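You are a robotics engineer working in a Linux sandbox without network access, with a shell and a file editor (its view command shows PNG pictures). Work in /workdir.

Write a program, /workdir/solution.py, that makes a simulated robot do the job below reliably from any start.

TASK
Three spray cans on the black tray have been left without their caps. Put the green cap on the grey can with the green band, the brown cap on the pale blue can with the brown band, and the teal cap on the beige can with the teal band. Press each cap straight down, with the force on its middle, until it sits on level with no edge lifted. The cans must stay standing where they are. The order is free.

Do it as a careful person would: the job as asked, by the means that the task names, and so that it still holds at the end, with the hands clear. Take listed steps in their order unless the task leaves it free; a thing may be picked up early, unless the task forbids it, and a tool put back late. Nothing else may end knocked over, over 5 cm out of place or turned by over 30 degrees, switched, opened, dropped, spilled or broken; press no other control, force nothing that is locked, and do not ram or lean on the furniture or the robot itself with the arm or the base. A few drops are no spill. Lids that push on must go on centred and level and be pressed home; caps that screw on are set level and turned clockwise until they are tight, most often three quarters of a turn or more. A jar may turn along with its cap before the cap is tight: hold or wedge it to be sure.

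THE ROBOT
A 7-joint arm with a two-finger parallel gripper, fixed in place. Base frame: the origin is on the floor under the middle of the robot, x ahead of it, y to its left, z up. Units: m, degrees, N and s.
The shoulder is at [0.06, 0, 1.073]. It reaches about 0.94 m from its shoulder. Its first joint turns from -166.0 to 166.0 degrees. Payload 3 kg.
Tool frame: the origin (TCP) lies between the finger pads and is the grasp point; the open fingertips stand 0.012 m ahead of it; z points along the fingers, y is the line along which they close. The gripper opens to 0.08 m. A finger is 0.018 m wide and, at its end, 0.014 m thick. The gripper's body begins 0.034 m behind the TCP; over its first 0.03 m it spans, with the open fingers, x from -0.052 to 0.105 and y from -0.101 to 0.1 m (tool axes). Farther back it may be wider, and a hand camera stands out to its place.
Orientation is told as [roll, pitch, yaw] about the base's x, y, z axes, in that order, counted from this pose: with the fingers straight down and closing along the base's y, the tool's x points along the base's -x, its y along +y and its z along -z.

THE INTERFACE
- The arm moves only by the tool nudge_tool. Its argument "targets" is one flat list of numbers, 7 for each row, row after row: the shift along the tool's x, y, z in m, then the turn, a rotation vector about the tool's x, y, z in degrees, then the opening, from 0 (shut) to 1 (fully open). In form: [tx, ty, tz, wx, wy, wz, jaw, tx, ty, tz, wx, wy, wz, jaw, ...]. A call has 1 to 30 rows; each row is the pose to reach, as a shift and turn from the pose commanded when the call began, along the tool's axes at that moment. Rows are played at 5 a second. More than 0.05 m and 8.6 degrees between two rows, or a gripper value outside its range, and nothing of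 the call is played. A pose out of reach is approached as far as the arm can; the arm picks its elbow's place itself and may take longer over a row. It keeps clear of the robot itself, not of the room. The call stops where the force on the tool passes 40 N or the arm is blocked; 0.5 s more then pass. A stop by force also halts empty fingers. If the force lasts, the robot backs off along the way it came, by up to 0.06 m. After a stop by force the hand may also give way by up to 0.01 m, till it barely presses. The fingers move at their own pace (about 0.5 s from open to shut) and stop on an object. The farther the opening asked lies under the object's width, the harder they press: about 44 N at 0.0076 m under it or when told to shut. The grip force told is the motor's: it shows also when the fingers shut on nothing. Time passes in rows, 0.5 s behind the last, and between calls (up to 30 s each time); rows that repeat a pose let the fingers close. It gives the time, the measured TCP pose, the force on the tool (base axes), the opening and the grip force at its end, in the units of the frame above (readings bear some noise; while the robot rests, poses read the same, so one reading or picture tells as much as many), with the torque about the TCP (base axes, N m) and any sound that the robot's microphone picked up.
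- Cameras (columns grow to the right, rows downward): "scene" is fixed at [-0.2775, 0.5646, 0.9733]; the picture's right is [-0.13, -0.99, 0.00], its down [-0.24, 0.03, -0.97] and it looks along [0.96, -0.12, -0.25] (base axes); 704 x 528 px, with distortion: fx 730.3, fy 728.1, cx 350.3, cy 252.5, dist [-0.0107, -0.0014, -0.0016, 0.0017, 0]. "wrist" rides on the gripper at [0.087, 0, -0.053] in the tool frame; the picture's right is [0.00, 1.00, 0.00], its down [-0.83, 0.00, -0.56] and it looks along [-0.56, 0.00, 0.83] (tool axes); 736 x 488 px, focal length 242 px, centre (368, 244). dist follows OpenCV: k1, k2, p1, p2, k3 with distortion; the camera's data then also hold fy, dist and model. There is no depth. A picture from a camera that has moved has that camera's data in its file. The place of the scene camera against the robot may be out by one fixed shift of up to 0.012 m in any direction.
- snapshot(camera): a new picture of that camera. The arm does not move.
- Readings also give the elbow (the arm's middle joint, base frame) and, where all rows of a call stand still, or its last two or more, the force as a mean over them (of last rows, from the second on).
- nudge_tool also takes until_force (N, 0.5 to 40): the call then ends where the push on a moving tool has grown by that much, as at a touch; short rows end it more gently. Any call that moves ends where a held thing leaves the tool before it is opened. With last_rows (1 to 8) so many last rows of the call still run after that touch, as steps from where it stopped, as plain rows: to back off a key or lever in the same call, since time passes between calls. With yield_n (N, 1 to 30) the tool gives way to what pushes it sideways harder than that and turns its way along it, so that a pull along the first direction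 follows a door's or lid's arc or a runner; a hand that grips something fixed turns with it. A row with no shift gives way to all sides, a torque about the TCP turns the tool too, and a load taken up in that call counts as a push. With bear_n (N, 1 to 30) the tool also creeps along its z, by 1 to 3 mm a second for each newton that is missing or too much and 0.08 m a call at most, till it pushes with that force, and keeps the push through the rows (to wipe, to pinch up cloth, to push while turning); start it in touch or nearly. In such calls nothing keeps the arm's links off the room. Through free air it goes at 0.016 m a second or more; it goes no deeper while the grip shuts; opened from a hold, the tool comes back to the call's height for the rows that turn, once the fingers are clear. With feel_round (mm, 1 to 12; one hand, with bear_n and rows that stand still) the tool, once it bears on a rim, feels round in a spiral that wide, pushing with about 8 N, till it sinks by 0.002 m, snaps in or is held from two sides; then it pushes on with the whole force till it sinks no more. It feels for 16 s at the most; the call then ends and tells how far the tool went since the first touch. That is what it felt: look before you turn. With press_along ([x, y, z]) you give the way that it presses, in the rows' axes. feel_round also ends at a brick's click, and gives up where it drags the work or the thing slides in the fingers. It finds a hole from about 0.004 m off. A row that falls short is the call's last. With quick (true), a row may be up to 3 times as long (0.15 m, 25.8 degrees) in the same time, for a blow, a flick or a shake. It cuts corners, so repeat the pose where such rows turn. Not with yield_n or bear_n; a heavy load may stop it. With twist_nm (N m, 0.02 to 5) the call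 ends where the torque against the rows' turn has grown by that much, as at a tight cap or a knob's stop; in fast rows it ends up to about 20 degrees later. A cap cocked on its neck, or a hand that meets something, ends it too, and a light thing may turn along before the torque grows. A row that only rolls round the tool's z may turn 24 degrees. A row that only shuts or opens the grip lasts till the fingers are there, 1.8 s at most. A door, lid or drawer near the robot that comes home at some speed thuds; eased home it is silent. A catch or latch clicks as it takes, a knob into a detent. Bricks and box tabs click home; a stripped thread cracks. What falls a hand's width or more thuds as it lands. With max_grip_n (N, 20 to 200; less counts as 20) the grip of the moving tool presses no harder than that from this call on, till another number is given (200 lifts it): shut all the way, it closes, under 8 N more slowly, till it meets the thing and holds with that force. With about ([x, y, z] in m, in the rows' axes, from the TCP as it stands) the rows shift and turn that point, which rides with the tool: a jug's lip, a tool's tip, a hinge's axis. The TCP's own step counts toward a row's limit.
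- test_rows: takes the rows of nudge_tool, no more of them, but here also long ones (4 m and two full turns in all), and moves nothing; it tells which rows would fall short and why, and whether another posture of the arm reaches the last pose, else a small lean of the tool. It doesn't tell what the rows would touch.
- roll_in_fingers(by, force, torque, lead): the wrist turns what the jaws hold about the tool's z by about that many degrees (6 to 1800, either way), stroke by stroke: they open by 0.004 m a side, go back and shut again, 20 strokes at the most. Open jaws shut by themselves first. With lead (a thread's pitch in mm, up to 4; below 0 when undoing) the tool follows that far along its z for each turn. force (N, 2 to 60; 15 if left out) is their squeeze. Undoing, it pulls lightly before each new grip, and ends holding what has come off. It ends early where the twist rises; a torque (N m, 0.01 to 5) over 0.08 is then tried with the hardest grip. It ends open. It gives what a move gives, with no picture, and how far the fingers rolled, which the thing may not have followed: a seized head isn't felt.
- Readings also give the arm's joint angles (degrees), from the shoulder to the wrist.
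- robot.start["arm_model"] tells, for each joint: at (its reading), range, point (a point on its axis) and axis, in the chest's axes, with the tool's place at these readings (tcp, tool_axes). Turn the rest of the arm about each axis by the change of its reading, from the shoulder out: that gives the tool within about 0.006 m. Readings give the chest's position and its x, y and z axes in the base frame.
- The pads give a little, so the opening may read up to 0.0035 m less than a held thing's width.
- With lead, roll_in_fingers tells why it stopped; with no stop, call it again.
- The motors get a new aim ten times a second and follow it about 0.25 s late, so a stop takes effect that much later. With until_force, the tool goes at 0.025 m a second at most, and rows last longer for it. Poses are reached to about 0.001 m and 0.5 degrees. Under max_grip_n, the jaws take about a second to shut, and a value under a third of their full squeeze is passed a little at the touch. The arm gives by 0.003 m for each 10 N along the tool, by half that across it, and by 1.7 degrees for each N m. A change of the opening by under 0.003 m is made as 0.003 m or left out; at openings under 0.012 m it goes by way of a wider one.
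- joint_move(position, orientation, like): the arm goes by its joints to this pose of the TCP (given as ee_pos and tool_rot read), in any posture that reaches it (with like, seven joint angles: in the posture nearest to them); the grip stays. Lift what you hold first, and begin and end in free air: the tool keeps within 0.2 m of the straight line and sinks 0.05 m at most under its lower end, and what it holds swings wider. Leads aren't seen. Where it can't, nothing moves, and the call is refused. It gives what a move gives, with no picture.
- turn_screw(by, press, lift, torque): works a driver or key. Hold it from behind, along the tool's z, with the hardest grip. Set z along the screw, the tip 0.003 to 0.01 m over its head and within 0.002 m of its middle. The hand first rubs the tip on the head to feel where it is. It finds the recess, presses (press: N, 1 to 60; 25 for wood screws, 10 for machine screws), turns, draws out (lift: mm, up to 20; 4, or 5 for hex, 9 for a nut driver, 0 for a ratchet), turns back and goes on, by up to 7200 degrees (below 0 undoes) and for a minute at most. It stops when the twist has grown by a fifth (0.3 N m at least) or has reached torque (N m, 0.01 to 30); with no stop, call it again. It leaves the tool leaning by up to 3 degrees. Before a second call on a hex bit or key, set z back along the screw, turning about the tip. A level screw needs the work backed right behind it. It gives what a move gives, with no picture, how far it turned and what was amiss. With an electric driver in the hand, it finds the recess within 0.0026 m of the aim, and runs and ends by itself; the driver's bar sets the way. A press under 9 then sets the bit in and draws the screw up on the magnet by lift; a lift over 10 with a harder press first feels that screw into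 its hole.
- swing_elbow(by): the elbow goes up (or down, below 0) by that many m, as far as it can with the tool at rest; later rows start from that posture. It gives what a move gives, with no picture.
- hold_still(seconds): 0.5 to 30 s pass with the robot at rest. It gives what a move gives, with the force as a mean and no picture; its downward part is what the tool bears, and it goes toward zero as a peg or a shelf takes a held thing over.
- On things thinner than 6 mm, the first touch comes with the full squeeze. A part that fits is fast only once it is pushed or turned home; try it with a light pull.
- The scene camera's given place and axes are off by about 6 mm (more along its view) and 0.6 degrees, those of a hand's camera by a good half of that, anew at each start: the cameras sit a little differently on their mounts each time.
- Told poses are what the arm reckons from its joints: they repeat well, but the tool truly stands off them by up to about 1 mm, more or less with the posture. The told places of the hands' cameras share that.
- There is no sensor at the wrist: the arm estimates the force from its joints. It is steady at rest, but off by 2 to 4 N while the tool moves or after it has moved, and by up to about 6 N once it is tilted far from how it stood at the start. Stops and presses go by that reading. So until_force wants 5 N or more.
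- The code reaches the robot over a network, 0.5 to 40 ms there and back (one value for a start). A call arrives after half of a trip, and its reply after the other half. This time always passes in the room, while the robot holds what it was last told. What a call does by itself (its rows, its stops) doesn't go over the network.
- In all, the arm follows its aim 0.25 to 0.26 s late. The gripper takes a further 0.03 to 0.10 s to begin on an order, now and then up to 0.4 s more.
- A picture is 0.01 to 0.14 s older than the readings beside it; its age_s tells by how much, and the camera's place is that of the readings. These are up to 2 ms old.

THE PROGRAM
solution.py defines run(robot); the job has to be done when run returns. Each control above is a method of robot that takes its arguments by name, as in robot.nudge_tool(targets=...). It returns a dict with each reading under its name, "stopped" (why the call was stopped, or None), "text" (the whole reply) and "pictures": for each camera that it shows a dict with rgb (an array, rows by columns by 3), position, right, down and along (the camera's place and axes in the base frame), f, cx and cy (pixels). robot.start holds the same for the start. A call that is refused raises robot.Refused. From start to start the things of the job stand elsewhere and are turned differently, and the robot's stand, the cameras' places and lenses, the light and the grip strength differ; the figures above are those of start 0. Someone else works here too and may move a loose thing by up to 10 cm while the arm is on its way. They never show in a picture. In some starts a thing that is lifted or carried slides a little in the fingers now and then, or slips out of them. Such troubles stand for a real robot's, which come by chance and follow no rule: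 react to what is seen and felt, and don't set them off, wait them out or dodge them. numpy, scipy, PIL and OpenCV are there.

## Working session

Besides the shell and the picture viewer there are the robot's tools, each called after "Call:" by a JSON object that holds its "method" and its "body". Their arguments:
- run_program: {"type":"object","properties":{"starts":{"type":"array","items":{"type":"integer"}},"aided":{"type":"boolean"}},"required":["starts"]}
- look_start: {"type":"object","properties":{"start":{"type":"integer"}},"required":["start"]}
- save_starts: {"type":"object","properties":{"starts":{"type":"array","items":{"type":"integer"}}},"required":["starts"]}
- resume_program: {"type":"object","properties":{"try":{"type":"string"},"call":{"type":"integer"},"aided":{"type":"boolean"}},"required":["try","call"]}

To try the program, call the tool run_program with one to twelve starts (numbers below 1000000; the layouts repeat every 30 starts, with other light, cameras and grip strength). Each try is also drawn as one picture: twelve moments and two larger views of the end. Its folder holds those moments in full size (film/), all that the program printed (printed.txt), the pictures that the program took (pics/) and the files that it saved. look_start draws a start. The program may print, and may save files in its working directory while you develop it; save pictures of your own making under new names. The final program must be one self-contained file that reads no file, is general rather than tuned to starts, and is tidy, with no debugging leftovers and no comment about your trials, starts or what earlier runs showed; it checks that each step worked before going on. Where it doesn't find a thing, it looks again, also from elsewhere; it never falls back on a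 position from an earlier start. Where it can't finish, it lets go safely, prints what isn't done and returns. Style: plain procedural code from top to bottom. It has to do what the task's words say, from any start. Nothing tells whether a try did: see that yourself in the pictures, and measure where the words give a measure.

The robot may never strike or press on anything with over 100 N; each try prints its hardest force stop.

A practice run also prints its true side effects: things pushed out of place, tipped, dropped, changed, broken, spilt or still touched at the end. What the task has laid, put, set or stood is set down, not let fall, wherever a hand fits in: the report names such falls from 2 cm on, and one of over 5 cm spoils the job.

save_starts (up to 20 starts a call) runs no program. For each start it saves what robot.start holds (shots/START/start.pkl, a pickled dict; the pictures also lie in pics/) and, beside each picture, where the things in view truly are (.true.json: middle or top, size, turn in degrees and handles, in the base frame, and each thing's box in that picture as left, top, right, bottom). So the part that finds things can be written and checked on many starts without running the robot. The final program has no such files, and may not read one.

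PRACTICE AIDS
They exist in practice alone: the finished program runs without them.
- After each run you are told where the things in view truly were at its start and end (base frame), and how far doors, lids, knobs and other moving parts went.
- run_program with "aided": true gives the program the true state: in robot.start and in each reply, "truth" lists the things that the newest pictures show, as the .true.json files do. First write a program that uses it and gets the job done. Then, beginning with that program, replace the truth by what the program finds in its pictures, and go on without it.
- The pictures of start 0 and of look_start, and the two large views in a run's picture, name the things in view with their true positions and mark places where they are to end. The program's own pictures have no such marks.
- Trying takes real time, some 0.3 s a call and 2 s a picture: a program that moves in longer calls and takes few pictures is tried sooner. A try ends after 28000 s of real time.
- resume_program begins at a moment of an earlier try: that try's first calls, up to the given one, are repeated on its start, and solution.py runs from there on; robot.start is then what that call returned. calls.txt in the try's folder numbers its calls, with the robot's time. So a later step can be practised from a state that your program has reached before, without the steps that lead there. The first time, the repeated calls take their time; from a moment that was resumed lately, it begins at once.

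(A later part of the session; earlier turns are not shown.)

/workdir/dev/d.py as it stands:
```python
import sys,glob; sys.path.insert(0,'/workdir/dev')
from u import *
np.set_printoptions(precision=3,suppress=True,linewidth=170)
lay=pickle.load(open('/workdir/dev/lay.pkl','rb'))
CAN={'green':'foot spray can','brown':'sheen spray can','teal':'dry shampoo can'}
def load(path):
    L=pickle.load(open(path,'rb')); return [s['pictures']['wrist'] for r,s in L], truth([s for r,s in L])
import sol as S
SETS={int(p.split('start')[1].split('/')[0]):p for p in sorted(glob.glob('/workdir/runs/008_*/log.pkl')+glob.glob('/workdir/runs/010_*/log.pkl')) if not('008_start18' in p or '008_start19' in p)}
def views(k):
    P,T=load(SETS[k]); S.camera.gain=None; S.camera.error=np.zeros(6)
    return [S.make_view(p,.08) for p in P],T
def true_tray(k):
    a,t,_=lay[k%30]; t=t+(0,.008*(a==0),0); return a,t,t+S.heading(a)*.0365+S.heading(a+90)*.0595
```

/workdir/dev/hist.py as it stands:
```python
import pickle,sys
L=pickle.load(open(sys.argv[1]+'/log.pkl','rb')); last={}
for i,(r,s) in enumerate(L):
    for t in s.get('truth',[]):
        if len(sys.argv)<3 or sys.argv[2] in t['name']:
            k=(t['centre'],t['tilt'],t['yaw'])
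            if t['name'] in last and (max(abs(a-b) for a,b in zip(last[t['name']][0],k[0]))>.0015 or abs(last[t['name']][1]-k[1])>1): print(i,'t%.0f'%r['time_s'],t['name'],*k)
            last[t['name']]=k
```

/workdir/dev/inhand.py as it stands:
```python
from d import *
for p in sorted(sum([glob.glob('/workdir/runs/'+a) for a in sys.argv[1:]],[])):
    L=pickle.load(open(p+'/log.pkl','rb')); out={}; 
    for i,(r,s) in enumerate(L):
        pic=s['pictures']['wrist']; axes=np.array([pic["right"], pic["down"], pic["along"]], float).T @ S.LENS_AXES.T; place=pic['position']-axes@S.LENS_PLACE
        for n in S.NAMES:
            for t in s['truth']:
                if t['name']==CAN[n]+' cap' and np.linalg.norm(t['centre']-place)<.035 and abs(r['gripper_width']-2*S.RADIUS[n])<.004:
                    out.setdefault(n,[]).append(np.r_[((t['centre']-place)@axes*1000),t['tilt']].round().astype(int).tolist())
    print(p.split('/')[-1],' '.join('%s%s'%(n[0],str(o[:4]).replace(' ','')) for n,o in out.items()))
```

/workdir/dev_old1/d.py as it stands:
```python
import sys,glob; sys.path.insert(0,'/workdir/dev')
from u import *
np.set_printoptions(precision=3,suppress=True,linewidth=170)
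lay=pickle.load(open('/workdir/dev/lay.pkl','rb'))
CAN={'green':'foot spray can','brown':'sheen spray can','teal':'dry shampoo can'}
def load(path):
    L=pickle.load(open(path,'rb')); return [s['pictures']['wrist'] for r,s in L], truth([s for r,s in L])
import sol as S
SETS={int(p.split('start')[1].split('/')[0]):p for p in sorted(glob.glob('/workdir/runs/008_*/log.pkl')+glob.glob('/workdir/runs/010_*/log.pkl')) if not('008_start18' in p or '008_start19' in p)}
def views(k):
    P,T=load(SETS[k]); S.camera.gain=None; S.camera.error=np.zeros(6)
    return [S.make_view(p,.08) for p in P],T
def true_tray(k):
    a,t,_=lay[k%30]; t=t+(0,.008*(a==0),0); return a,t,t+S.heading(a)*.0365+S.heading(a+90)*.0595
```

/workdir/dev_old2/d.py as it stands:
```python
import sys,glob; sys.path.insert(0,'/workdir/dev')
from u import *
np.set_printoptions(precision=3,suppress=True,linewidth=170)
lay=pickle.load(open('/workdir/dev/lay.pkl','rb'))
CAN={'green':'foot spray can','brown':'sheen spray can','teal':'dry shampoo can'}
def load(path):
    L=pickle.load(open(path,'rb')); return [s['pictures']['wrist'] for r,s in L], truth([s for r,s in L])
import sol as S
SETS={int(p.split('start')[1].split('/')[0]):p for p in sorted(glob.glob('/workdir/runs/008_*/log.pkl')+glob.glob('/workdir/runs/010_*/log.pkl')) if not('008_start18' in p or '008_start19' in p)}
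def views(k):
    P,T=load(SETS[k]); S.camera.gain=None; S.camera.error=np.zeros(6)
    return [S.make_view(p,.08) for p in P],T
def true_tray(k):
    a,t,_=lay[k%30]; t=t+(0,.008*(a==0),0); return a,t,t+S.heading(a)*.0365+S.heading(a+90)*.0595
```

```bash
cd /workdir; cat dev/m3.py dev/m4.py
```

```text
# ---------------------------------------------------------------- finding caps and cans

def tray_grid(margin=0.0):
    """Level points over the tray and a margin, in rows towards its back and columns to its left."""
    back, left = (np.arange(-half, half, GRID) for half in TRAY_HALF + margin)
    return tray.middle + np.stack(np.meshgrid(back, left, indexing="ij"), -1) @ tray_axes()[:2]


def round_mean(values, outer, inner=-1.0):
    """For each cell of a grid, the mean over a disc or ring about it."""
    distance = np.hypot(*np.mgrid[-15:16, -15:16]) * GRID
    kernel = (distance > inner) & (distance <= outer)
    return cv2.filter2D(values, -1, kernel / kernel.sum())


def best_place(score, radius):
    """The best place for a round thing inside the rim, and its score."""
    grid = tray_grid()
    inside = (abs((grid - tray.middle) @ tray_axes()[:2].T) < TRAY_HALF - radius).all(-1)
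    peak = np.unravel_index(np.argmax(score * inside), score.shape)
    return grid[peak], score[peak]


def disc_score(views, layers, radius, height):
    """For each place, how much of a disc at a height shows the layers, and how much less around it."""
    shown = vote(views, layers, tray_grid() + (tray.floor + height) * UP, prior=0.5)
    inner = round_mean(shown, radius - 0.003)
    return inner, np.maximum(inner - round_mean(shown, radius + 0.01, radius + 0.003), 0)


def cap_score(views, name):
    """How much each place looks like a lit disc of the cap's colour with free air above."""
    above, _ = disc_score(views, ["lit"], 0.013, CAP_HEIGHT[name] + 0.07)
    return disc_score(views, [name, "lit"], RADIUS[name], CAP_HEIGHT[name])[1] * soft(above, 0.88, 0.7)


def can_score(views, name):
    """How much each place looks like the can: its band, its body and its top, bare or capped."""
    radius, foot = RADIUS[name], tray_grid() + tray.floor * UP
    band, body, weight = 0.0, 0.0, 1.0
    for view in views:
        towards = unit(lens_pose(view)[0] - foot)
        front = foot + radius * unit(towards * (1, 1, 0))
        pixels = project(view, front + 0.022 * UP)
        seen = read(view.open, pixels) * soft(towards[..., 2], 0.98, 0.93)
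        band = band + seen * read(getattr(view, name), pixels)
        for height in (0.06, 0.08, 0.1):
            colour = read(getattr(view, CAN_COLOUR[name]), project(view, front + height * UP))
            body = body + seen * colour / 3
        weight = weight + seen
    top, outline = disc_score(views, ["lit"], radius, SHOULDER[name])
    _, cap = disc_score(views, [name, "lit"], radius, SHOULDER[name] + CAP_HEIGHT[name])
    return round_mean(np.sqrt(band * body) / weight, 0.01) * np.maximum(
        soft(top, 0.6, 0.95) * soft(outline, 0.0, 0.4), soft(cap, 0.1, 0.5))


# ---------------------------------------------------------------- measuring by edges

def find_edges(view, points, outward, window):
    """Search along each way outward from points for a step from lit to dark.

    Returns which points have one, its pixels, and the ways as seen in the picture.
    """
    pixels = project(view, points)
    along = unit(project(view, points + 0.001 * np.cross(outward[:, 1], outward[:, 0])) - pixels)
    normals = along[:, ::-1] * (1, -1)
    normals *= np.sign(np.sum(normals * (project(view, points + 0.001 * outward[:, 0]) - pixels), 1))[:, None]
    steps = np.arange(-window - 2, window + 2.1, 0.5)
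    lines = pixels[:, None] + steps[:, None] * normals[:, None]
    profile = read(view.value, lines)
    fall = profile[:, :-4] - profile[:, 4:]
    rows, peak = np.arange(len(points)), fall[:, 2:-2].argmax(1) + 2
    before, at, after = (fall[rows, peak + k] for k in (-1, 0, 1))
    offset = steps[peak + 2] + 0.25 * (after - before) / np.maximum(2 * at - before - after, 1e-3)
    good = ((at > 12) & (at >= np.maximum(before, after)) & (profile[rows, peak + 6] < 45)
            & (read(view.open, lines).min(1) > 0.99))
    return good, pixels + offset[:, None] * normals, normals


def cap_outline(view, name, foot):
    """Points on the edge of a standing cap's top, each with its way outward and its surface's other axis."""
    outward = ring(1.0, count=40)
    points = RADIUS[name] * outward + (CAP_HEIGHT[name] - BEVEL) * UP
    return points, np.stack([outward, 0 * outward + UP], 1)


def can_outline(view, name, foot):
    """The same for the sides of a can and the far edge of its shoulder, or of its cap's top."""
    radius, towards = RADIUS[name], (lens_pose(view)[0] - foot) * (1, 1, 0)
    outward = ring(1.0, count=40)
    outward = outward[outward @ towards < radius]
    top = SHOULDER[name] + (name in scene.done | scene.loose) * CAP_HEIGHT[name]
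    points, ways = radius * outward + top * UP, np.stack([outward, 0 * outward + UP], 1)
    if np.linalg.norm(towards) > 3 * radius:
        spread = np.degrees(np.arccos(radius / np.linalg.norm(towards)))
        sides = heading(np.degrees(np.arctan2(towards[1], towards[0])) + np.repeat([spread, -spread], 12))
        heights = np.tile(np.linspace(0.06, SHOULDER[name] - 0.005, 12), 2)
        points = np.vstack([points, radius * sides + heights[:, None] * UP])
        ways = np.vstack([ways, np.stack([sides, np.cross(sides, UP)], 1)])
    return points, ways


def rim_outline(view, name, foot):
    """The same for those outer edges of the tray's rim that the camera sees from within."""
    points, ways = [np.zeros((0, 3))], [np.zeros((0, 2, 3))]
    for axis in (0, 1):
        for outward in (tray_axes()[axis], -tray_axes()[axis]):
            if (lens_pose(view)[0] - foot) @ outward < TRAY_HALF[axis]:
                line = np.outer(np.linspace(-0.18, 0.18, 20), tray_axes()[1 - axis])
                points.append(line + TRAY_HALF[axis] * outward + RIM_HEIGHT * UP)
                ways.append(np.tile([-outward, UP], (20, 1, 1)))
    return np.vstack(points), np.vstack(ways)


def fit_outlines(views, things, calibrate=False, windows=(4, 2, 2)):
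    """Shift things, given as (outline, name, place), till their outlines lie on the views' edges.

    With calibrate, the camera's error and the tray's height and turn are fitted along with them.
    Returns, for each thing, the share of its outline that has an edge.
    """
    count = len(things)
    for window in windows:
        found, shown = [], np.zeros(count)
        for view in views:
            for index, (outline, name, place) in enumerate(things):
                foot = place + tray.floor * UP
                offsets, ways = outline(view, name, foot)
                good, pixels, normals = find_edges(view, foot + offsets, ways, window)
                shown[index] += np.sum(read(view.open, project(view, foot + offsets)) > 0.99)
                found += [(index, foot + offsets[k] - view.place, view.axes, (pixels[k] - view.centre) / view.focal,
                           normals[k] * view.focal, np.cross(UP, offsets[k]) * (outline is rim_outline))
                          for k in np.flatnonzero(good)]
        if not found:
            return shown * 0
        which, rays, axes, seen, normals, turning = map(np.array, zip(*found))

        def misses(values):
            shifts, swell = values[:3 * count].reshape(count, 3)[which, :2], values[2:3 * count:3]
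            floor, turn, *error = values[3 * count:] if calibrate else np.zeros(8)
            error = camera.error + error
            moved = rays + np.c_[shifts, np.full(len(rays), floor)] + turn * turning
            local = np.einsum("ni,nij->nj", moved, axes) - LENS_PLACE - error[:3]
            local = local @ LENS_AXES @ Rotation.from_rotvec(error[3:]).as_matrix()
            pixels = np.sum((local[:, :2] / local[:, 2:] - seen) * normals, 1) + 1000 * swell[which]
            return np.r_[pixels, 1000 * swell, 20 * values, error * np.repeat([150, 75], 3)]

        start = np.zeros(3 * count + 8 * calibrate)
        values = optimize.least_squares(misses, start, loss="cauchy", f_scale=window / 4, x_scale=0.001).x
        for index, (_, _, place) in enumerate(things):
            place[:2] += values[3 * index:3 * index + 2]
        if calibrate:
            tray.floor += values[-8]
            tray.yaw += np.degrees(values[-7])
            camera.error = camera.error + values[-6:]
    return np.bincount(which, abs(misses(values)[:len(which)]) < 1, count) / np.maximum(shown, 20)


# ---------------------------------------------------------------- mapping the other things

def disc_of(radius):
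    cells = int(radius / GRID)
    return np.hypot(*np.mgrid[-cells:cells + 1, -cells:cells + 1]) * GRID <= radius + 1e-6


def bare_masks(view, level):
    """Where a view shows the bare tray, and where it shows it plain for some way around."""
    on_tray = np.zeros(view.value.shape, np.uint8)
    corners = box(*np.outer(TRAY_HALF, (-1, 1)), (tray.floor, tray.floor + RIM_HEIGHT))
    paint(on_tray, view, tray.middle + corners @ tray_axes())
    smooth = cv2.GaussianBlur(view.rgb, (0, 0), 1.1)
    value = smooth.max(2)
    bare = (view.value < 2.4 * level) & (np.ptp(smooth, axis=2) < 0.3 * (value + 10))
    bare = cv2.morphologyEx(np.uint8(bare), cv2.MORPH_OPEN, np.ones((5, 5), np.uint8))
    ridges = cv2.morphologyEx(value, cv2.MORPH_TOPHAT, np.ones((13, 13), np.uint8))
    plain = np.uint8((value < 2.2 * level) & (ridges < 0.55 * level))
    plain = cv2.erode(plain, cv2.getStructuringElement(cv2.MORPH_ELLIPSE, (13, 13)))
    return bare * on_tray * view.open, plain * on_tray * view.open


def map_heights(views):
    """Heights over the tray's floor of all but the caps and cans.

    Space through which a view shows the bare tray is free; what is left, and has a footing, is a thing.
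    """
    grid = tray_grid(MAP_MARGIN)
    local = (grid - tray.middle) @ tray_axes()[:2].T
    beyond = (abs(local) - TRAY_HALF).max(-1)
    inside = beyond < -RIM_WIDTH - 0.006
    floor = np.float32(grid[inside] + tray.floor * UP)
    values = [np.where(read(view.open, project(view, floor)) > 0.99, read(view.value, project(view, floor)), 255)
              for view in views]
    level = np.percentile(np.percentile(values, 30, axis=0), 50)

    layers = np.arange(0.03, TALLEST, 0.006)
    solid = np.repeat(inside[..., None], len(layers), 2)
    busy = inside.copy()
    for view in views:
        bare, plain = bare_masks(view, level)
        solid[inside] &= read(bare, project(view, floor[:, None] + layers[:, None] * UP)) < 0.9
        busy[inside] &= read(plain, project(view, floor + 0.115 * UP)) < 0.9

    known = [(place, RADIUS[name]) for name, place in scene.cans.items()]
    known += [(cap.middle * (1, 1, 0), RADIUS[name] + 0.012 * np.hypot(*cap.axis[:2])) for name, cap in scene.caps.items()]
    apart = np.min([np.linalg.norm(grid - place, axis=-1) - radius for place, radius in known], 0)
    footing = ndimage.binary_opening(solid[..., :10].any(2) & (apart > 0.005), disc_of(0.007))
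    heights = np.zeros(inside.shape)
    for index, layer in enumerate(layers):
        if index % 5 == 4:
            footing = ndimage.binary_dilation(footing, disc_of(0.0045)) & (apart > 0.003)
        borne = ndimage.maximum_filter(heights, 3) > layer - 0.037
        heights[footing & borne & solid[..., index]] = layer + 0.006

    # Mirrors and thin dark things show only as a busy patch; they count as tall.
    busy = ndimage.binary_closing(busy, disc_of(0.009))
    busy &= (apart > 0.015) & ~ndimage.binary_dilation(heights > 0.1, disc_of(0.015))
    heights[ndimage.binary_dilation(ndimage.binary_opening(busy, disc_of(0.013)), disc_of(0.009))] = TALLEST

    # Nothing is measured outside: the arm keeps above the rim, more so at the sides, and off the back.
    heights = np.maximum(heights, (RIM_HEIGHT + 0.002) * (beyond > -RIM_WIDTH))
    heights[(abs(local[..., 1]) > TRAY_HALF[1] + 0.05) & (local[..., 0] > 0.07)] = RIM_HEIGHT + 0.045
    heights[local[..., 0] > TRAY_HALF[0] + 0.005] = 1.0
    return heights


def room_around(heights):
    """For each cell of the space over the map, its distance from things; below zero inside them."""
    free = (np.arange(0.5, 85) * GRID) > heights[..., None]
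    outside, inside = ndimage.distance_transform_edt(free), ndimage.distance_transform_edt(~free)
    return np.float32(np.where(free, outside - 0.5, 0.5 - inside) * GRID)


def room_with(caps, capped):
    """The distances with these loose caps and the cans, some of them capped."""
    cylinders = [(cap.middle, cap.axis, RADIUS[name], CAP_HEIGHT[name] / 2) for name, cap in caps.items()]
    for name, place in scene.cans.items():
        steps = [(1, REST + CAP_HEIGHT[name])] if name in capped else CAN_TOP
        cylinders += [(place + tray.floor * UP, UP, share * RADIUS[name], SHOULDER[name] + height)
                      for share, height in steps]
    room, grid = scene.room.copy(), tray_grid(MAP_MARGIN)
    levels = np.outer(tray.floor + np.arange(0.5, room.shape[2]) * GRID, UP)
    for middle, axis, radius, half in cylinders:
        near = np.linalg.norm((grid - middle)[..., :2], axis=-1) < radius + 0.03
        offsets = grid[near, None] + levels - middle
        aside = np.linalg.norm(np.cross(offsets, axis), axis=-1) - radius
        over = abs(offsets @ axis) - half
        distance = np.hypot(np.maximum(aside, 0), np.maximum(over, 0)) + np.minimum(np.maximum(aside, over), 0)
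        room[near] = np.minimum(room[near], distance)
    return room


def map_cells(points):
    """Points in the map's cells, as fractions."""
    corner = np.r_[-TRAY_HALF - MAP_MARGIN - GRID / 2, 0]
    return ((points - tray.middle - tray.floor * UP) @ tray_axes().T - corner) / GRID


def in_cells(values, cells):
    return values.ravel()[np.ravel_multi_index(tuple(np.int32(cells[:values.ndim])), values.shape, mode="clip")]


def at_points(values, points):
    """The values of a level or spatial map at points."""
    return in_cells(values, np.moveaxis(map_cells(points), -1, 0))
```

```bash
cd /workdir; cat dev/m5.py dev/m6.py dev/xlog.py dev/mk.sh dev/rp.py
```

```text
# ---------------------------------------------------------------- planning

def search(score, low, high, count=3000):
    """The best score in a box and its values. The best of many random trials climb on, each with
    steps that are spread like its last good ones.

    score takes rows of values, and a stride by which it may thin out its work.
    """
    low, span = np.array(low, float), np.subtract(high, low)
    values = random.random((count, len(low)))
    values = values[np.argsort(-score(low + values * span, 4))[:20]]
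    spread = np.tile(0.05 ** 2 * np.eye(len(low)), (len(values), 1, 1))
    for _ in range(24):
        steps = random.normal(size=(len(values), 32, len(low))) @ np.linalg.cholesky(spread).transpose(0, 2, 1)
        steps[:, 0] = 0
        trials = np.clip(values[:, None] + steps, 0, 1)
        scores = score(low + trials.reshape(-1, len(low)) * span, 1).reshape(len(values), -1)
        good = np.take_along_axis(trials, np.argsort(-scores)[:, :8, None], 1) - values[:, None]
        spread = 0.55 * spread + 0.45 * good.transpose(0, 2, 1) @ good / 8
        kept = np.argsort(-scores.max(1))[:max(4, len(values) - 1)]
        values, spread = (values + good[:, 0])[kept], spread[kept]
    return scores.max(), low + values[0] * span


def clearance(room, poses, openings, stride=1, limits=True):
    """The least distance of the arm from things in each pose; with limits, poses near them count as tight."""
    links = posture(poses)
    places, axes, along = poses[:, :3], links.axes, links.axes[:, :, 2]
    bend = dot(np.cross(links.forearm, along), links.hinge)[:, 0]
    least = FAIR_ROOM + np.min([3 * (WRIST_REACH - links.stretch), 0.001 * (ELBOW_SWING - links.swing),
                                0.001 * (156 - abs(poses[:, 6] + 45)), 0.05 * (bend + 0.3)], 0)
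    least = np.where(limits, least, 1)
    spread = axes[:, :, 1] * np.reshape(openings, (-1, 1)) / 2
    wrist_axes = np.stack([links.outward, links.hinge, along], -1)
    forearm_axes = np.stack([links.forearm, links.hinge, np.cross(links.forearm, links.hinge)], -1)
    for points, origins, turns, slack in (
            (FINGER, places + spread, axes, 0.003), (FINGER * (1, -1, 1), places - spread, axes, 0.003),
            (HAND, places, axes, 0), (WRIST, links.wrist, wrist_axes, -0.002),
            (FOREARM, links.wrist, forearm_axes, -0.004)):
        some = np.flatnonzero(least > -0.02)
        turns = np.float32(tray_axes() @ turns[some] / GRID)
        cells = turns @ np.float32(points[::stride].T) + np.float32(map_cells(origins[some]))[..., None]
        rooms = in_cells(room, cells.swapaxes(0, 1))
        if stride == 1:
            pose, point = np.nonzero(rooms < np.minimum(rooms.min(1, keepdims=True) + GRID, 0.02))
            rooms[pose, point] = ndimage.map_coordinates(room, cells[pose, :, point].T - 0.5, order=1, mode="nearest")
        least[some] = np.minimum(least[some], rooms.min(1) + slack)
    return np.maximum(least, -0.02)


def grip_poses(name, middles, frame, values):
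    """Poses that grip caps with these middles and this frame, for rows of values in the range of a grip."""
    angles = values[:, :3] + np.outer(bearing(middles), (1, 0, 0))
    axes = frame @ tool_axes(angles)
    depth = values[:, 5] + RADIUS[name] * abs(np.sin(np.radians(values[:, 2])))
    pads = heading(angles[:, 0]) * values[:, 4:5] + np.outer(CAP_HEIGHT[name] / 2 - depth, UP)
    return make_poses(middles + pads @ frame.T - 0.003 * axes[:, :, 2], axes, values[:, 3:4])


def grip_score(room, name, middles, frame, values, stride):
    """Room comes first; straight, centred and deep grips are better."""
    least = clearance(room, grip_poses(name, middles, frame, values), 2 * RADIUS[name] + GRIP_PLAY, stride)
    return np.minimum(least, AMPLE_ROOM) - abs(values) @ (0, 4e-5, 2e-4, 0.002, 0.2, -0.2)


def plan_grip(room, name, middle, axis=UP):
    """The best grip on a cap."""
    frame, opening = frame_of(axis), 2 * RADIUS[name] + GRIP_PLAY
    _, values = search(lambda values, stride: grip_score(room, name, middle, frame, values, stride),
                       GRIP_LOW, GRIP_HIGH, 15000)
    poses = grip_poses(name, middle, frame, values[None])
    return SimpleNamespace(name=name, middle=middle, axis=axis, pose=poses[0], opening=opening, way=None,
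                           room=clearance(room, poses, opening)[0])


def touch_poses(points, values):
    """Poses in which one fingertip rests on points, for rows of values in the range of a touch."""
    axes = tool_axes(values[:, :3] + np.outer(bearing(points), (1, 0, 0)))
    tips = np.c_[-np.tanh(30 * axes[:, 2, :2]) * (0.008, 0.006), np.full(len(axes), 0.012)]
    tips[:, 1] += values[:, 4] / 2 + 0.007 * np.sign(values[:, 4])
    return make_poses(points - np.einsum("nij,nj->ni", axes, tips), axes, values[:, 3:4])


def touch_clearance(room, name, poses, values, stride=1):
    """The clearance of such touches on a cap's top, which the other finger must not meet."""
    openings, lowest = abs(values[:, 4]), poses[:, 5] * np.sign(values[:, 4]) < -6
    return np.where(lowest | (openings > 2 * RADIUS[name] + 0.016), clearance(room, poses, openings, stride), -0.02)


def best_everywhere(score, places, low, high):
    """The best score at each of many places, which hand their best values on to their neighbours."""
    low, span, rows = np.array(low, float), np.subtract(high, low), np.arange(len(places))
    near = np.argsort(np.linalg.norm(places[:, None] - places, axis=-1))[:, :13]
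    values, best = random.random((len(places), len(low))), np.full(len(places), -1.0)
    for turn, spread in enumerate(np.geomspace(0.12, 0.005, 200)):
        first, second = values[near[rows, random.integers(near.shape[1], size=(2, len(rows)))]]
        trials = first + spread * random.normal(size=first.shape) + (turn % 2) * (values - second)
        trials = random.random(trials.shape) if turn < 60 and turn % 3 < 2 else trials.clip(0, 1)
        scores = score(places, low + trials * span)
        values[scores > best], best = trials[scores > best], np.maximum(best, scores)
    return best


def risk(room):
    """What it costs, counted in steps, to work with so little room."""
    return 2 * (np.maximum(AMPLE_ROOM - room, 0) / (AMPLE_ROOM - FAIR_ROOM)) ** 2


def sliding_distance(toll, place):
    """For each cell of the map, how far a cap has to slide to a place, with the cells' tolls."""
    distance = np.full(toll.shape, 9.0)
    distance[tuple(map_cells(place).astype(int)[:2])] = 0
    steps = -GRID * np.hypot(*np.mgrid[-2:3, -2:3])
    for _ in range(45):
        distance = np.minimum(distance, ndimage.grey_erosion(distance, structure=steps) + toll)
    return distance


def plan_stroke(room, name, middle, gap, distance):
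    """The stroke of a fingertip on a cap's top that best lessens a distance, and does not tip the cap."""
    radius, least_gap = RADIUS[name], min(at_points(gap, middle), 0.003) - 0.0011
    lean = FRICTION * CAP_HEIGHT[name]

    def strokes(values):
        ways = heading(values[:, 5])
        aside = values[:, 7:8] * ways + values[:, 8:] * np.cross(UP, ways)
        return touch_poses(middle + aside + CAP_HEIGHT[name] / 2 * UP, values), ways * values[:, 6:7]

    def rooms(values, stride):
        poses, ways = strokes(values)
        least, parts = touch_clearance(room, name, poses, values, stride), 4 if stride == 1 else 1
        for _ in range(parts):
            poses = shifted(poses, ways / parts)
            least = np.minimum(least, touch_clearance(room, name, poses, values, stride))
        return least

    def score(values, stride):
        ways = heading(values[:, 5]) * values[:, 6:7]
        gain = np.minimum(at_points(distance, middle) - at_points(distance, middle + ways), 1.5 * values[:, 6])
        gaps = at_points(gap, middle + ways[:, None] * np.linspace(0.1, 1, 10)[:, None]).min(1)
        off_middle = np.maximum(np.hypot(values[:, 7], values[:, 8]) + 0.003, np.hypot(values[:, 7] + lean, values[:, 8]))
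        fits = (gain > 0.005) & (gaps >= least_gap) & (off_middle < radius - 0.004)
        scores = 0.2 * (gain - off_middle) - abs(values[:, 1:4]) @ (1e-5, 1e-5, 0.002)
        if fits.any():
            scores[fits] -= 0.004 * risk(rooms(values[fits], stride))
        return np.where(fits, scores, -9)

    best, values = search(score, (*TOUCH_LOW, -90, 0.008, -0.018, -0.018), (*TOUCH_HIGH, 360, 0.09, 0.002, 0.018), 150000)
    poses, ways = strokes(values[None])
    return SimpleNamespace(name=name, middle=middle, axis=UP, pose=poses[0], opening=abs(values[4]), way=ways[0],
                           room=rooms(values[None], 1)[0] if best > -9 else -1)


def plan_slide(room, name, middle):
    """Strokes that slide a cap to where it can be gripped; none if there is no such way."""
    gap = (ndimage.distance_transform_edt(room[:, :, 8] > 0) - 0.5) * GRID - RADIUS[name]
    lattice = middle + 0.012 * np.mgrid[-13:14, -13:14].reshape(2, -1).T @ tray_axes()[:2]
    places = lattice[(at_points(gap, lattice) > -0.004) & (np.linalg.norm(lattice - middle, axis=1) < 0.16)]
    if not len(places):
        return []
    top = CAP_HEIGHT[name] / 2 * UP
    touch = best_everywhere(
        lambda places, values: touch_clearance(room, name, touch_poses(places + top, values), values, 2),
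        places, TOUCH_LOW, TOUCH_HIGH)
    grip = best_everywhere(lambda places, values: grip_score(room, name, places, np.eye(3), values, 2),
                           places, GRIP_LOW, GRIP_HIGH)
    touch = touch[KDTree(places).query(tray_grid(MAP_MARGIN) + middle * UP)[1]]
    toll = np.where((gap > -0.004) & (touch > -0.012), GRID * soft(gap, 0.005, -0.001) + 0.002 * np.minimum(risk(touch), 6), 9)
    costs = 15 * at_points(sliding_distance(toll, middle), places) + risk(grip - 0.003)
    costs[(at_points(gap, places) < 0.003) | (np.linalg.norm(places - middle, axis=1) < 0.006)] = 99
    if costs.min() > 20:
        return []
    goal, strokes = places[costs.argmin()], []
    distance = sliding_distance(toll, goal)
    while np.linalg.norm(goal - middle) > 0.007 and len(strokes) < 8:
        stroke = plan_stroke(room, name, middle, gap, distance)
        if stroke.room < LEAST_ROOM:
            break
        strokes.append(stroke)
        middle = middle + stroke.way
        if plan_grip(room, name, middle).room > AMPLE_ROOM - 0.002:
            break
    return strokes


def stands(name, cap):
    """Whether a cap stands upright on the tray's floor."""
    return cap.axis[2] > 0.99 and cap.middle[2] < tray.floor + CAP_HEIGHT[name] / 2 + 0.005


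def plan_steps():
    """Grips and strokes, in order, that get the most caps on their cans with the most room."""
    queue, best = [(0.0, 0.0, [], dict(scene.caps))], (0, 0.0, [])
    for _ in range(25):
        if not queue:
            break
        queue.sort(key=lambda entry: entry[0])
        _, cost, steps, caps = queue.pop(0)
        best = max(best, (len(scene.caps) - len(caps), -cost, steps), key=lambda entry: entry[:2])
        if not caps:
            break
        capped = scene.done | scene.loose | set(scene.caps) - set(caps)
        options = []
        for name, cap in caps.items():
            others = {other: caps[other] for other in caps if other != name}
            room = room_with(others, capped)
            grip = plan_grip(room, name, cap.middle, cap.axis)
            if grip.room >= LEAST_ROOM:
                options.append(([grip], others))
            if risk(grip.room) > 1.5 and stands(name, cap):
                strokes = plan_slide(room, name, cap.middle)
                if strokes:
                    slid = SimpleNamespace(middle=strokes[-1].middle + strokes[-1].way, axis=UP)
                    options.append((strokes, {**others, name: slid}))
        stuck = len(caps) - len({added[0].name for added, _ in options})
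        for added, after in options:
            total = cost + sum(1 + risk(step.room) for step in added)
            ahead = 5 * (len(after) + stuck) - 3 * len({step.name for step in steps + added} & set(after))
            queue.append((total + ahead, total, steps + added, after))
    return best[2]


# ---------------------------------------------------------------- a close look at a cap

def cap_match(view, name, middles, axes, width):
    """How well caps with these middles and axes fit a view, from 0 to 1; width is that of an edge in pixels."""
    radius, half, colour = RADIUS[name], CAP_HEIGHT[name] / 2, getattr(view, name)
    middles, axes = middles[:, None], axes[:, None]
    towards = lens_pose(view)[0] - middles
    front = towards - dot(towards, axes) * axes
    spread = np.arccos(np.minimum(radius / np.linalg.norm(front, axis=-1, keepdims=True), 1))

    def around(angles):
        return np.cos(angles) * unit(front) + np.sin(angles) * np.cross(axes, unit(front))

    def facing(offsets, normals):
        return dot(unit(towards - offsets), normals)[..., 0]

    def step(first, second):
        return np.linalg.norm(read(view.rgb, first) - read(view.rgb, second), axis=-1)

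    # There have to be edges at the two sides, and at the three circles where a face of theirs is seen.
    outward = around(np.linspace(0, 2 * np.pi, 28, endpoint=False)[:, None])
    slope, edges = unit(outward + axes), []
    for size, height, faces, inner in ((radius, -half, (-axes, outward), 0.6), (radius, half - BEVEL, (outward, slope), 0.3),
                                       (radius - BEVEL, half, (slope, axes), 1.0)):
        offsets = size * outward + height * axes
        seen = sum(soft(facing(offsets, face), -0.03, 0.03) for face in faces)
        edges.append((offsets, np.cross(axes, outward), 1 - abs(seen - 1), inner * soft(seen, 1, 2)))
    for side in (1, -1):
        offsets = radius * around(side * spread) + np.linspace(-0.85, 0.65, 7)[:, None] * half * axes
        edges.append((offsets, axes + 0 * offsets, np.ones(offsets.shape[:2]), np.zeros(offsets.shape[:2])))
    offsets, tangents, outline, inner = (np.hstack(part) for part in zip(*edges))
    pixels = project(view, middles + offsets)
    across = unit(project(view, middles + offsets + 0.001 * tangents) - pixels)[..., ::-1] * (1, -1)
    across *= np.sign(dot(across, pixels - project(view, middles)))
    inside, outside = pixels - width * across, pixels + width * across
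    sharp = step(inside, outside)
    sharp /= sharp + 8 + 2 * width + outline * step(inside - across, inside - 4 * across)
    leak = np.average(read(colour, outside + 3 * across) * (1 - sharp), 1, outline)

    # The wall and the near end have to be plain and of the cap's colour.
    wall = around(spread * np.tile(np.linspace(-0.8, 0.8, 6), 2)[:, None])
    end = np.sign(dot(towards, axes)) * axes + 0 * outward[:, ::2]
    margin = 0.0008 + 0.0005 * width
    offsets = np.hstack([radius * wall + np.repeat([margin - half, half - BEVEL - margin], 6)[:, None] * axes,
                         (radius - BEVEL - margin) * outward[:, ::2] + half * end])
    cores = np.hstack([radius * wall, 0.4 * radius * outward[:, ::2] + half * end])
    pixels, weights = project(view, middles + offsets), soft(facing(offsets, np.hstack([wall, end])), 0.2, 0.6) + 1e-3
    rough = step(pixels, project(view, middles + cores))
    plain = np.average((0.2 + 0.8 * read(colour, pixels)) / (1 + rough / 25), 1, weights)
    return np.average(sharp, 1, outline + inner) * plain * (1 - leak)


def fit_cap(views, name, middle, axis, frame, shifts, turns):
    """The middle and axis of a cap that is within these shifts and turns, along the frame's axes, of a guess.

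    Returns them with how well they fit.
    """
    bounds = np.r_[shifts, turns]
    free = np.diag(bounds)[bounds > 0]

    def poses(values):
        values = values @ free
        return middle + values[:, :3] @ frame.T, Rotation.from_rotvec(values[:, 3:] @ frame.T, degrees=True).apply(axis)

    def score(values, stride):
        widths = (4,) if stride > 1 else (3, 1)
        matches = [cap_match(view, name, *poses(values), width) for view in views for width in widths]
        return np.mean(matches, 0) - 0.02 * np.tanh(4 * np.linalg.norm(values, axis=1))

    quality, values = search(score, -np.ones(len(free)), np.ones(len(free)))
    middles, axes = poses(values[None])
    return middles[0], axes[0], quality


def cap_corners(name, middle, axis):
    """Points round both ends of a cap."""
    return middle + np.vstack([ring(RADIUS[name], end * CAP_HEIGHT[name] / 2) for end in (1, -1)]) @ frame_of(axis).T


def hide_held_cap(view):
    """The view without the part that the cap in the hand covers."""
    if scene.held:
        hidden = np.zeros(view.open.shape, np.uint8)
        corners = cap_corners(scene.held.name, scene.held.middle, scene.held.axis)
        paint(hidden, view, view.place + corners @ view.axes.T, margin=8)
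        view.open = view.open * (1 - hidden)
    return view




# ---- dev tracing
import sys, pickle, time, traceback
LOG=[]; TR=open('trace.txt','w')
import builtins
def note(*a): TR.write(' '.join(map(str,a))+'\n'); TR.flush()
import copy
STATES=[]; ROOMS={}
def state():
    if scene.room is not None and id(scene.room) not in ROOMS: ROOMS[id(scene.room)]=(scene.room,np.float16(scene.room))
    return copy.deepcopy((dict(vars(scene),room=id(scene.room)),vars(tray),vars(camera)))
def mm(x): return str((np.asarray(x)*1000).round(1).tolist()).replace(' ','')
def look():
    s=arm.robot.snapshot(camera="wrist"); LOG.append((arm.reading,s)); STATES.append(state()); note('  look',len(LOG)-1)
    return make_view(s["pictures"]["wrist"], arm.reading["gripper_width"])
def tru(n):
    for t in LOG[-1][1].get('truth',[]):
        if t['name']=={'green':'foot spray can','brown':'sheen spray can','teal':'dry shampoo can'}[n]+' cap': return t
def terr(r,n):
    t=tru(n); return ' | err %s tilt %.1f true %s'%(mm(r[0]-t['centre']),np.degrees(np.arccos(min(r[1][2],1))),t['tilt']) if t else ''
def wrap(name,after=None,before=None):
    f=globals()[name]
    def g(*a,**k):
        if before: note(name,before(*a,**k))
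        r=f(*a,**k)
        if after: note('  '+name,after(r,*a,**k))
        return r
    globals()[name]=g
def sdesc(st): return '%s %s r%.0f %s'%(st.name,'' if st.way is None else mm((tray_axes()@st.way)[:2]),st.room*1000,np.round(st.pose[3:]-[tray.yaw,0,0,0]).astype(int).tolist())
wrap('pick',before=sdesc); wrap('drag',before=sdesc); wrap('press',before=lambda n:n); wrap('set_on_can',before=lambda:scene.held.name); wrap('back_off',before=lambda:'')
wrap('fit_cap',lambda r,v,n,m,a,fr,*_:'%s d%s tilt%.1f q%.2f'%(n,mm((r[0]-m)@fr),np.degrees(np.arccos(min(r[1]@a,1))),r[2])+terr(r,n))
wrap('best_place',lambda r,*a:'%.2f'%r[1]); wrap('find_tray',lambda r,*a:'%.2f floor %.3f'%(r,tray.floor))
wrap('survey',lambda r,*a:'floor %.4f cam %s caps %s cans %s loose %s'%(tray.floor,mm(camera.error),{n:mm(p.middle) for n,p in scene.caps.items()},{n:mm(p[:2]) for n,p in scene.cans.items()},scene.loose))
wrap('play',lambda r,rows,**k:'%d %s F%s w%.4f %s %s'%(len(rows),mm(arm.reading['ee_pos']),str(arm.reading['force']).replace(' ',''),arm.reading['gripper_width'],(r or '')[:70],[l for l in arm.reading['text'].split('\n') if 'heard' in l] or ''))
wrap('plan_steps',lambda r:'; '.join(map(sdesc,r)))
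_cl=clearance
def clearance(room,poses,*a,**k):
    r=_cl(room,poses,*a,**k)
    if sys._getframe(1).f_code.co_name=='approach': note('  room',mm(r),'q7',poses[:,6].round(1),'stretch',posture(poses).stretch.round(4))
    return r
def print(*a): note('!!',*a); builtins.print(*a)
_fo=fit_outlines
def fit_outlines(views,things,**k):
    p=things[-1][2].copy(); r=_fo(views,things,**k); note('  fit_outlines',r.round(2),mm(things[-1][2]-p)); return r
_run=run
def run(robot):
    t0=time.process_time()
    try: _run(robot)
    finally:
        note('cpu',time.process_time()-t0); pickle.dump(LOG,open('log.pkl','wb')); pickle.dump((STATES,{k:v[1] for k,v in ROOMS.items()}),open('states.pkl','wb'))
#!/bin/bash
# mk.sh [extra files] : concatenates modules into solution.py
cd /workdir; cat dev/m[0-9].py "$@" > solution.py; cat dev/m[0-9].py > dev/sol.py; python -m py_compile solution.py
# replay helpers on logged pictures
from d import *
from types import SimpleNamespace as NS
class Run:
    def __init__(s,name):
        s.L=pickle.load(open(f'/workdir/runs/{name}/log.pkl','rb')); s.name=name
        S.camera.gain=None; S.camera.error=np.zeros(6); S.scene.room=None; S.scene.held=None; S.scene.done=set(); S.scene.loose=set()
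    def view(s,i):
        S.arm.reading=s.L[i][0]
        return S.make_view(s.L[i][1]['pictures']['wrist'],s.L[i][0]['gripper_width'])
    def restore(s,i):
        import copy
        if not hasattr(s,'ST'): s.ST,s.ROOMS=pickle.load(open(f'/workdir/runs/{s.name}/states.pkl','rb'))
        a,b,c=copy.deepcopy(s.ST[i]); vars(S.scene).update(a); vars(S.tray).update(b); vars(S.camera).update(c)
        S.scene.room=np.float32(s.ROOMS[a['room']]) if a['room'] in s.ROOMS else None
        return s.view(i)
    def first(s,n=12):
        V=[s.view(i) for i in range(n)]; S.find_tray(V[:n-7]); S.take_stock(V); return V
    def tru(s,i,name):
        for j in sorted(range(len(s.L)),key=lambda j:abs(j-i)):
            for t in s.L[j][1].get('truth',[]):
                if t['name']==name: return t
    def hold(s,i,name):
        v=s.view(i); t=s.tru(i,CAN[name]+' cap'); S.scene.held=NS(name=name,middle=(t['centre']-v.place)@v.axes,axis=S.UP@v.axes*(1,0,1)); 
        S.scene.held.axis=S.unit(S.scene.held.axis); S.measure_held_cap(v)
_bp=S.best_place; SC=[]
def bp(*a):
    r=_bp(*a); SC.append(round(float(r[1]),2)); return r
S.best_place=bp
def show(r,i):
    print('  scores',SC[:],'caps',list(S.scene.caps),'loose',S.scene.loose,'can err',{n:((p-r.tru(i,CAN[n])['centre'])[:2]*1000).round(1).tolist() for n,p in S.scene.cans.items()}); SC.clear()
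def draw_change(v):
    floor = S.tray_grid(-S.RIM_WIDTH) + S.tray.floor * S.UP
    rays = np.linspace(floor, S.lens_pose(v)[0], 50)
    free = S.at_points(S.room_with(S.scene.caps, S.scene.done | S.scene.loose), rays).min(0) > 0.008
    px=S.project(v,floor); free&=S.read(v.open,px)>.99; lev=np.median(S.read(v.value,px)[free]); lit=S.read(v.open*((v.value > 45+2*lev) | (np.ptp(v.rgb, axis=2) > 8+.16*v.value)),px)>.9
    im=np.uint8(np.clip(v.rgb*1.6,0,255)).copy()
    for p in px[free&~lit][::3]: cv2.circle(im,tuple(p.astype(int)),0,(0,90,200))
    for p in px[free&lit]: cv2.circle(im,tuple(p.astype(int)),1,(255,0,0))
    return im
def draw_cap(im,v,n,m,a,col,s=1,off=(0,0)):
    F=S.frame_of(a); R,h=S.RADIUS[n],S.CAP_HEIGHT[n]/2
    for r,z in ((R,-h),(R,h-S.BEVEL),(R-S.BEVEL,h)):
        for p in (S.project(v,m+S.ring(r,z,60)@F.T)-off+.5)*s-.5: cv2.circle(im,tuple(np.int32(p.round())),1,col,-1)
```

```bash
cd /workdir; ls runs | tail -30; cat runs/016_start69/calls.txt | sed -n 66,125p | cut -c1-200; python dev/hist.py runs/016_start69 'dry shampoo can cap' | head -30; cd dev; python inhand.py '016_*' | head -80
```

```text
008_start5
008_start8
009_start2
010_start31
010_start48
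010_start50
010_start53
010_start59
011_start32
011_start38
012_start38
013_start32
013_start38
014_start32
014_start38
015_start60
015_start61
015_start63
015_start64
015_start65
015_start66
016_start61
016_start67
016_start69
016_start70
016_start71
016_start72
016_start73
016_start74
017_start69
66 103.0 s nudge_tool
67 105.9 s nudge_tool
68 107.0 s joint_move
69 109.0 s nudge_tool
70 109.0 s snapshot
71 114.5 s nudge_tool
72 114.5 s snapshot
73 118.7 s nudge_tool
74 118.8 s snapshot
75 122.1 s nudge_tool
76 123.8 s nudge_tool
77 126.0 s nudge_tool
78 126.9 s nudge_tool
79 128.0 s nudge_tool
80 129.5 s nudge_tool
81 135.0 s nudge_tool
82 135.0 s snapshot
83 139.2 s nudge_tool
84 139.2 s snapshot
85 142.9 s nudge_tool
86 142.9 s snapshot
87 144.5 s nudge_tool
88 144.5 s snapshot
89 145.8 s nudge_tool
90 145.8 s snapshot
91 147.2 s nudge_tool
92 147.2 s snapshot
93 149.7 s nudge_tool
94 149.7 s snapshot
95 152.2 s nudge_tool
96 152.2 s snapshot
97 154.1 s nudge_tool
98 154.1 s snapshot
99 156.9 s nudge_tool
100 156.9 s snapshot
101 175.6 s nudge_tool
102 176.8 s nudge_tool
103 178.0 s joint_move
104 179.9 s nudge_tool
105 179.9 s snapshot
106 185.4 s nudge_tool
107 185.4 s snapshot
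108 189.7 s nudge_tool
109 189.7 s snapshot
110 192.9 s nudge_tool
111 194.5 s nudge_tool
112 196.9 s nudge_tool
113 198.1 s nudge_tool
114 199.2 s nudge_tool
115 200.7 s nudge_tool
116 207.2 s nudge_tool
117 208.8 s nudge_tool
118 208.8 s snapshot
119 212.9 s nudge_tool
120 212.9 s snapshot
121 216.7 s nudge_tool
122 216.7 s snapshot
123 218.2 s nudge_tool
124 218.2 s snapshot
125 219.6 s nudge_tool
24 t139 dry shampoo can cap [0.431, 0.494, 0.588] 0 19.0
37 t213 dry shampoo can cap [0.437, 0.492, 0.588] 0 17.0
49 t271 dry shampoo can cap [0.437, 0.492, 0.839] 0 17.0
50 t275 dry shampoo can cap [0.333, 0.47, 0.839] 0 47.0
51 t279 dry shampoo can cap [0.332, 0.471, 0.774] 9 57.0
52 t292 dry shampoo can cap [0.332, 0.47, 0.73] 0 57.0
016_start61 t[[4,0,12,0],[4,0,12,1],[3,0,12,1]] g[[-4,-1,18,0],[-5,-1,18,1],[-4,-1,18,0]] b[[3,0,21,0],[3,0,21,1],[2,0,20,1]]
016_start67 g[[6,1,14,0],[6,1,14,1],[5,1,14,1]] t[[0,1,11,0],[0,0,11,0],[0,0,11,1]] b[[-13,-1,18,0],[-13,-1,18,0],[-14,-1,18,1]]
016_start69 g[[7,1,13,0],[7,1,13,1],[8,0,13,0]] t[[-1,0,12,0],[-1,0,12,0],[-1,-1,12,9]] b[[12,0,20,0],[12,1,20,1],[11,1,19,0]]
016_start70 t[[0,0,21,0],[-1,0,21,1],[0,0,21,1]] g[[5,-2,21,0],[6,-2,20,0],[5,-2,21,1]] b[[-11,0,16,0],[-12,-1,16,1],[-12,-1,16,1]]
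016_start71 t[[-1,1,15,0],[0,0,14,0],[0,0,16,1]] g[[6,1,24,0],[6,1,23,1],[6,1,23,1]] b[[1,1,18,0],[1,1,18,1],[0,0,18,1]]
016_start72 t[[-1,-1,13,0],[0,-1,13,0],[0,-1,13,0]] g[[0,-1,19,0],[0,0,20,0],[-1,0,19,1]] b[[-13,0,16,0],[-12,0,17,0],[-12,0,16,0]]
016_start73 t[[-2,1,12,0],[-2,0,13,0],[-1,1,12,1]] g[[1,1,15,0],[0,0,16,0],[-1,0,16,0],[0,1,17,1]] b[[-1,1,16,0],[-1,0,15,1],[-1,1,16,1]]
016_start74 t[[-1,0,13,0],[-1,0,13,0],[-2,0,13,1]] g[[-1,-1,20,0],[1,-2,14,1],[0,-1,14,0],[0,-2,14,1]] b[[2,-1,21,0],[1,-1,22,0],[2,-1,22,1]]
```

```bash
cd /workdir; grep -n -B12 -A8 "left the tool" runs/016_start69/trace.txt | cut -c1-200 | head -80; ls runs/016_start69 runs/017_start69; cat runs/016_start69/printed.txt
```

```text
88-  play 1 [289.8,561.6,850.6] F[1.2,-0.5,-1.7] w0.0800  
89-  play 12 [428.9,541.1,851.2] F[0.7,-1.3,-0.6] w0.0800  
90-  play 3 [429.3,541.1,850.5] F[0.7,-1.1,-0.5] w0.0560  
91-  look 20
92-  play 4 [428.7,541.1,730.4] F[2.0,-0.7,-0.6] w0.0560  
93-  look 21
94-  play 3 [428.5,539.6,640.6] F[0.7,0.3,0.1] w0.0560  
95-  look 22
96-  fit_cap teal d[-1.5,0.2,0.0] tilt0.0 q0.52 | err [-0.4,0.0,0.1] tilt 0.0 true 0
97-  room [13.2] q7 [-98.3] stretch [0.6299]
98-  play 9 [427.4,541.3,601.1] F[2.2,-0.5,1.6] w0.0560  
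99-  play 3 [427.3,541.3,600.9] F[2.2,-0.5,1.6] w0.0472  
100:  play 9 [427.4,541.4,825.4] F[0.7,1.2,-1.3] w0.0332 stopped in row 9: the held thing left the tool; the commanded pose is  ['heard: thud']
101:!! Looking again: stopped in row 9: the held thing left the tool; the commanded pose is now the measured one
102-back_off 
103-  play 2 [427.5,541.5,850.8] F[1.0,0.5,-1.3] w0.0152  
104-  play 3 [427.4,541.6,851.0] F[1.3,0.9,-1.8] w0.0000  
105-  play 3 [427.4,541.6,851.0] F[1.2,0.9,-1.8] w0.0796  
106-  play 25 [355.5,567.5,1000.2] F[1.7,-0.9,-0.6] w0.0796  
107-  look 23
108-  play 18 [487.0,462.9,999.9] F[2.4,1.5,-1.2] w0.0796  
109-  look 24
--
135-  play 30 [427.0,503.5,850.7] F[1.1,1.7,-0.5] w0.0796  
136-  play 3 [432.5,493.3,850.5] F[1.3,0.4,-0.7] w0.0796  
137-  play 3 [432.2,494.7,851.0] F[1.9,0.2,0.9] w0.0560  
138-  look 33
139-  play 4 [431.8,494.0,730.4] F[0.8,-0.2,0.2] w0.0560  
140-  look 34
141-  play 3 [432.1,494.1,640.4] F[1.1,-0.6,0.5] w0.0560  
142-  look 35
143-  fit_cap teal d[-0.4,-0.3,0.0] tilt0.0 q0.39 | err [0.6,-0.2,0.1] tilt 0.0 true 0
144-  room [13.9] q7 [-171.3] stretch [0.5928]
145-  play 8 [431.1,494.1,600.5] F[2.1,-1.0,1.0] w0.0560  
146-  play 3 [431.1,494.1,600.6] F[2.0,-1.0,1.0] w0.0484  
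147:  play 9 [431.6,493.9,791.0] F[1.2,1.0,-0.9] w0.0248 stopped in row 7: the held thing left the tool; the commanded pose is  ['heard: thud']
148:!! Looking again: stopped in row 7: the held thing left the tool; the commanded pose is now the measured one
149-back_off 
150-  play 3 [431.7,493.2,850.9] F[0.4,1.5,-0.3] w0.0000  
151-  play 3 [431.7,494.0,850.7] F[0.3,-0.1,-0.3] w0.0000  
152-  play 3 [431.7,494.0,850.7] F[0.2,-0.1,-0.3] w0.0800  
153-  play 30 [368.0,536.0,978.6] F[1.7,-0.5,-1.6] w0.0800  
154-  play 5 [358.2,544.8,1001.6] F[-0.1,0.4,-2.0] w0.0800  
155-  look 36
156-  play 18 [502.2,466.0,999.8] F[0.3,1.8,-0.3] w0.0800  
runs/016_start69:
calls.txt
film
film.png
log.pkl
pics
printed.txt
solution.py
states.pkl
trace.txt

runs/017_start69:
calls.txt
film
film.png
printed.txt
solution.py
Looking again: stopped in row 9: the held thing left the tool; the commanded pose is now the measured one
Looking again: stopped in row 7: the held thing left the tool; the commanded pose is now the measured one
Looking again: the teal cap is not seen on its can
```

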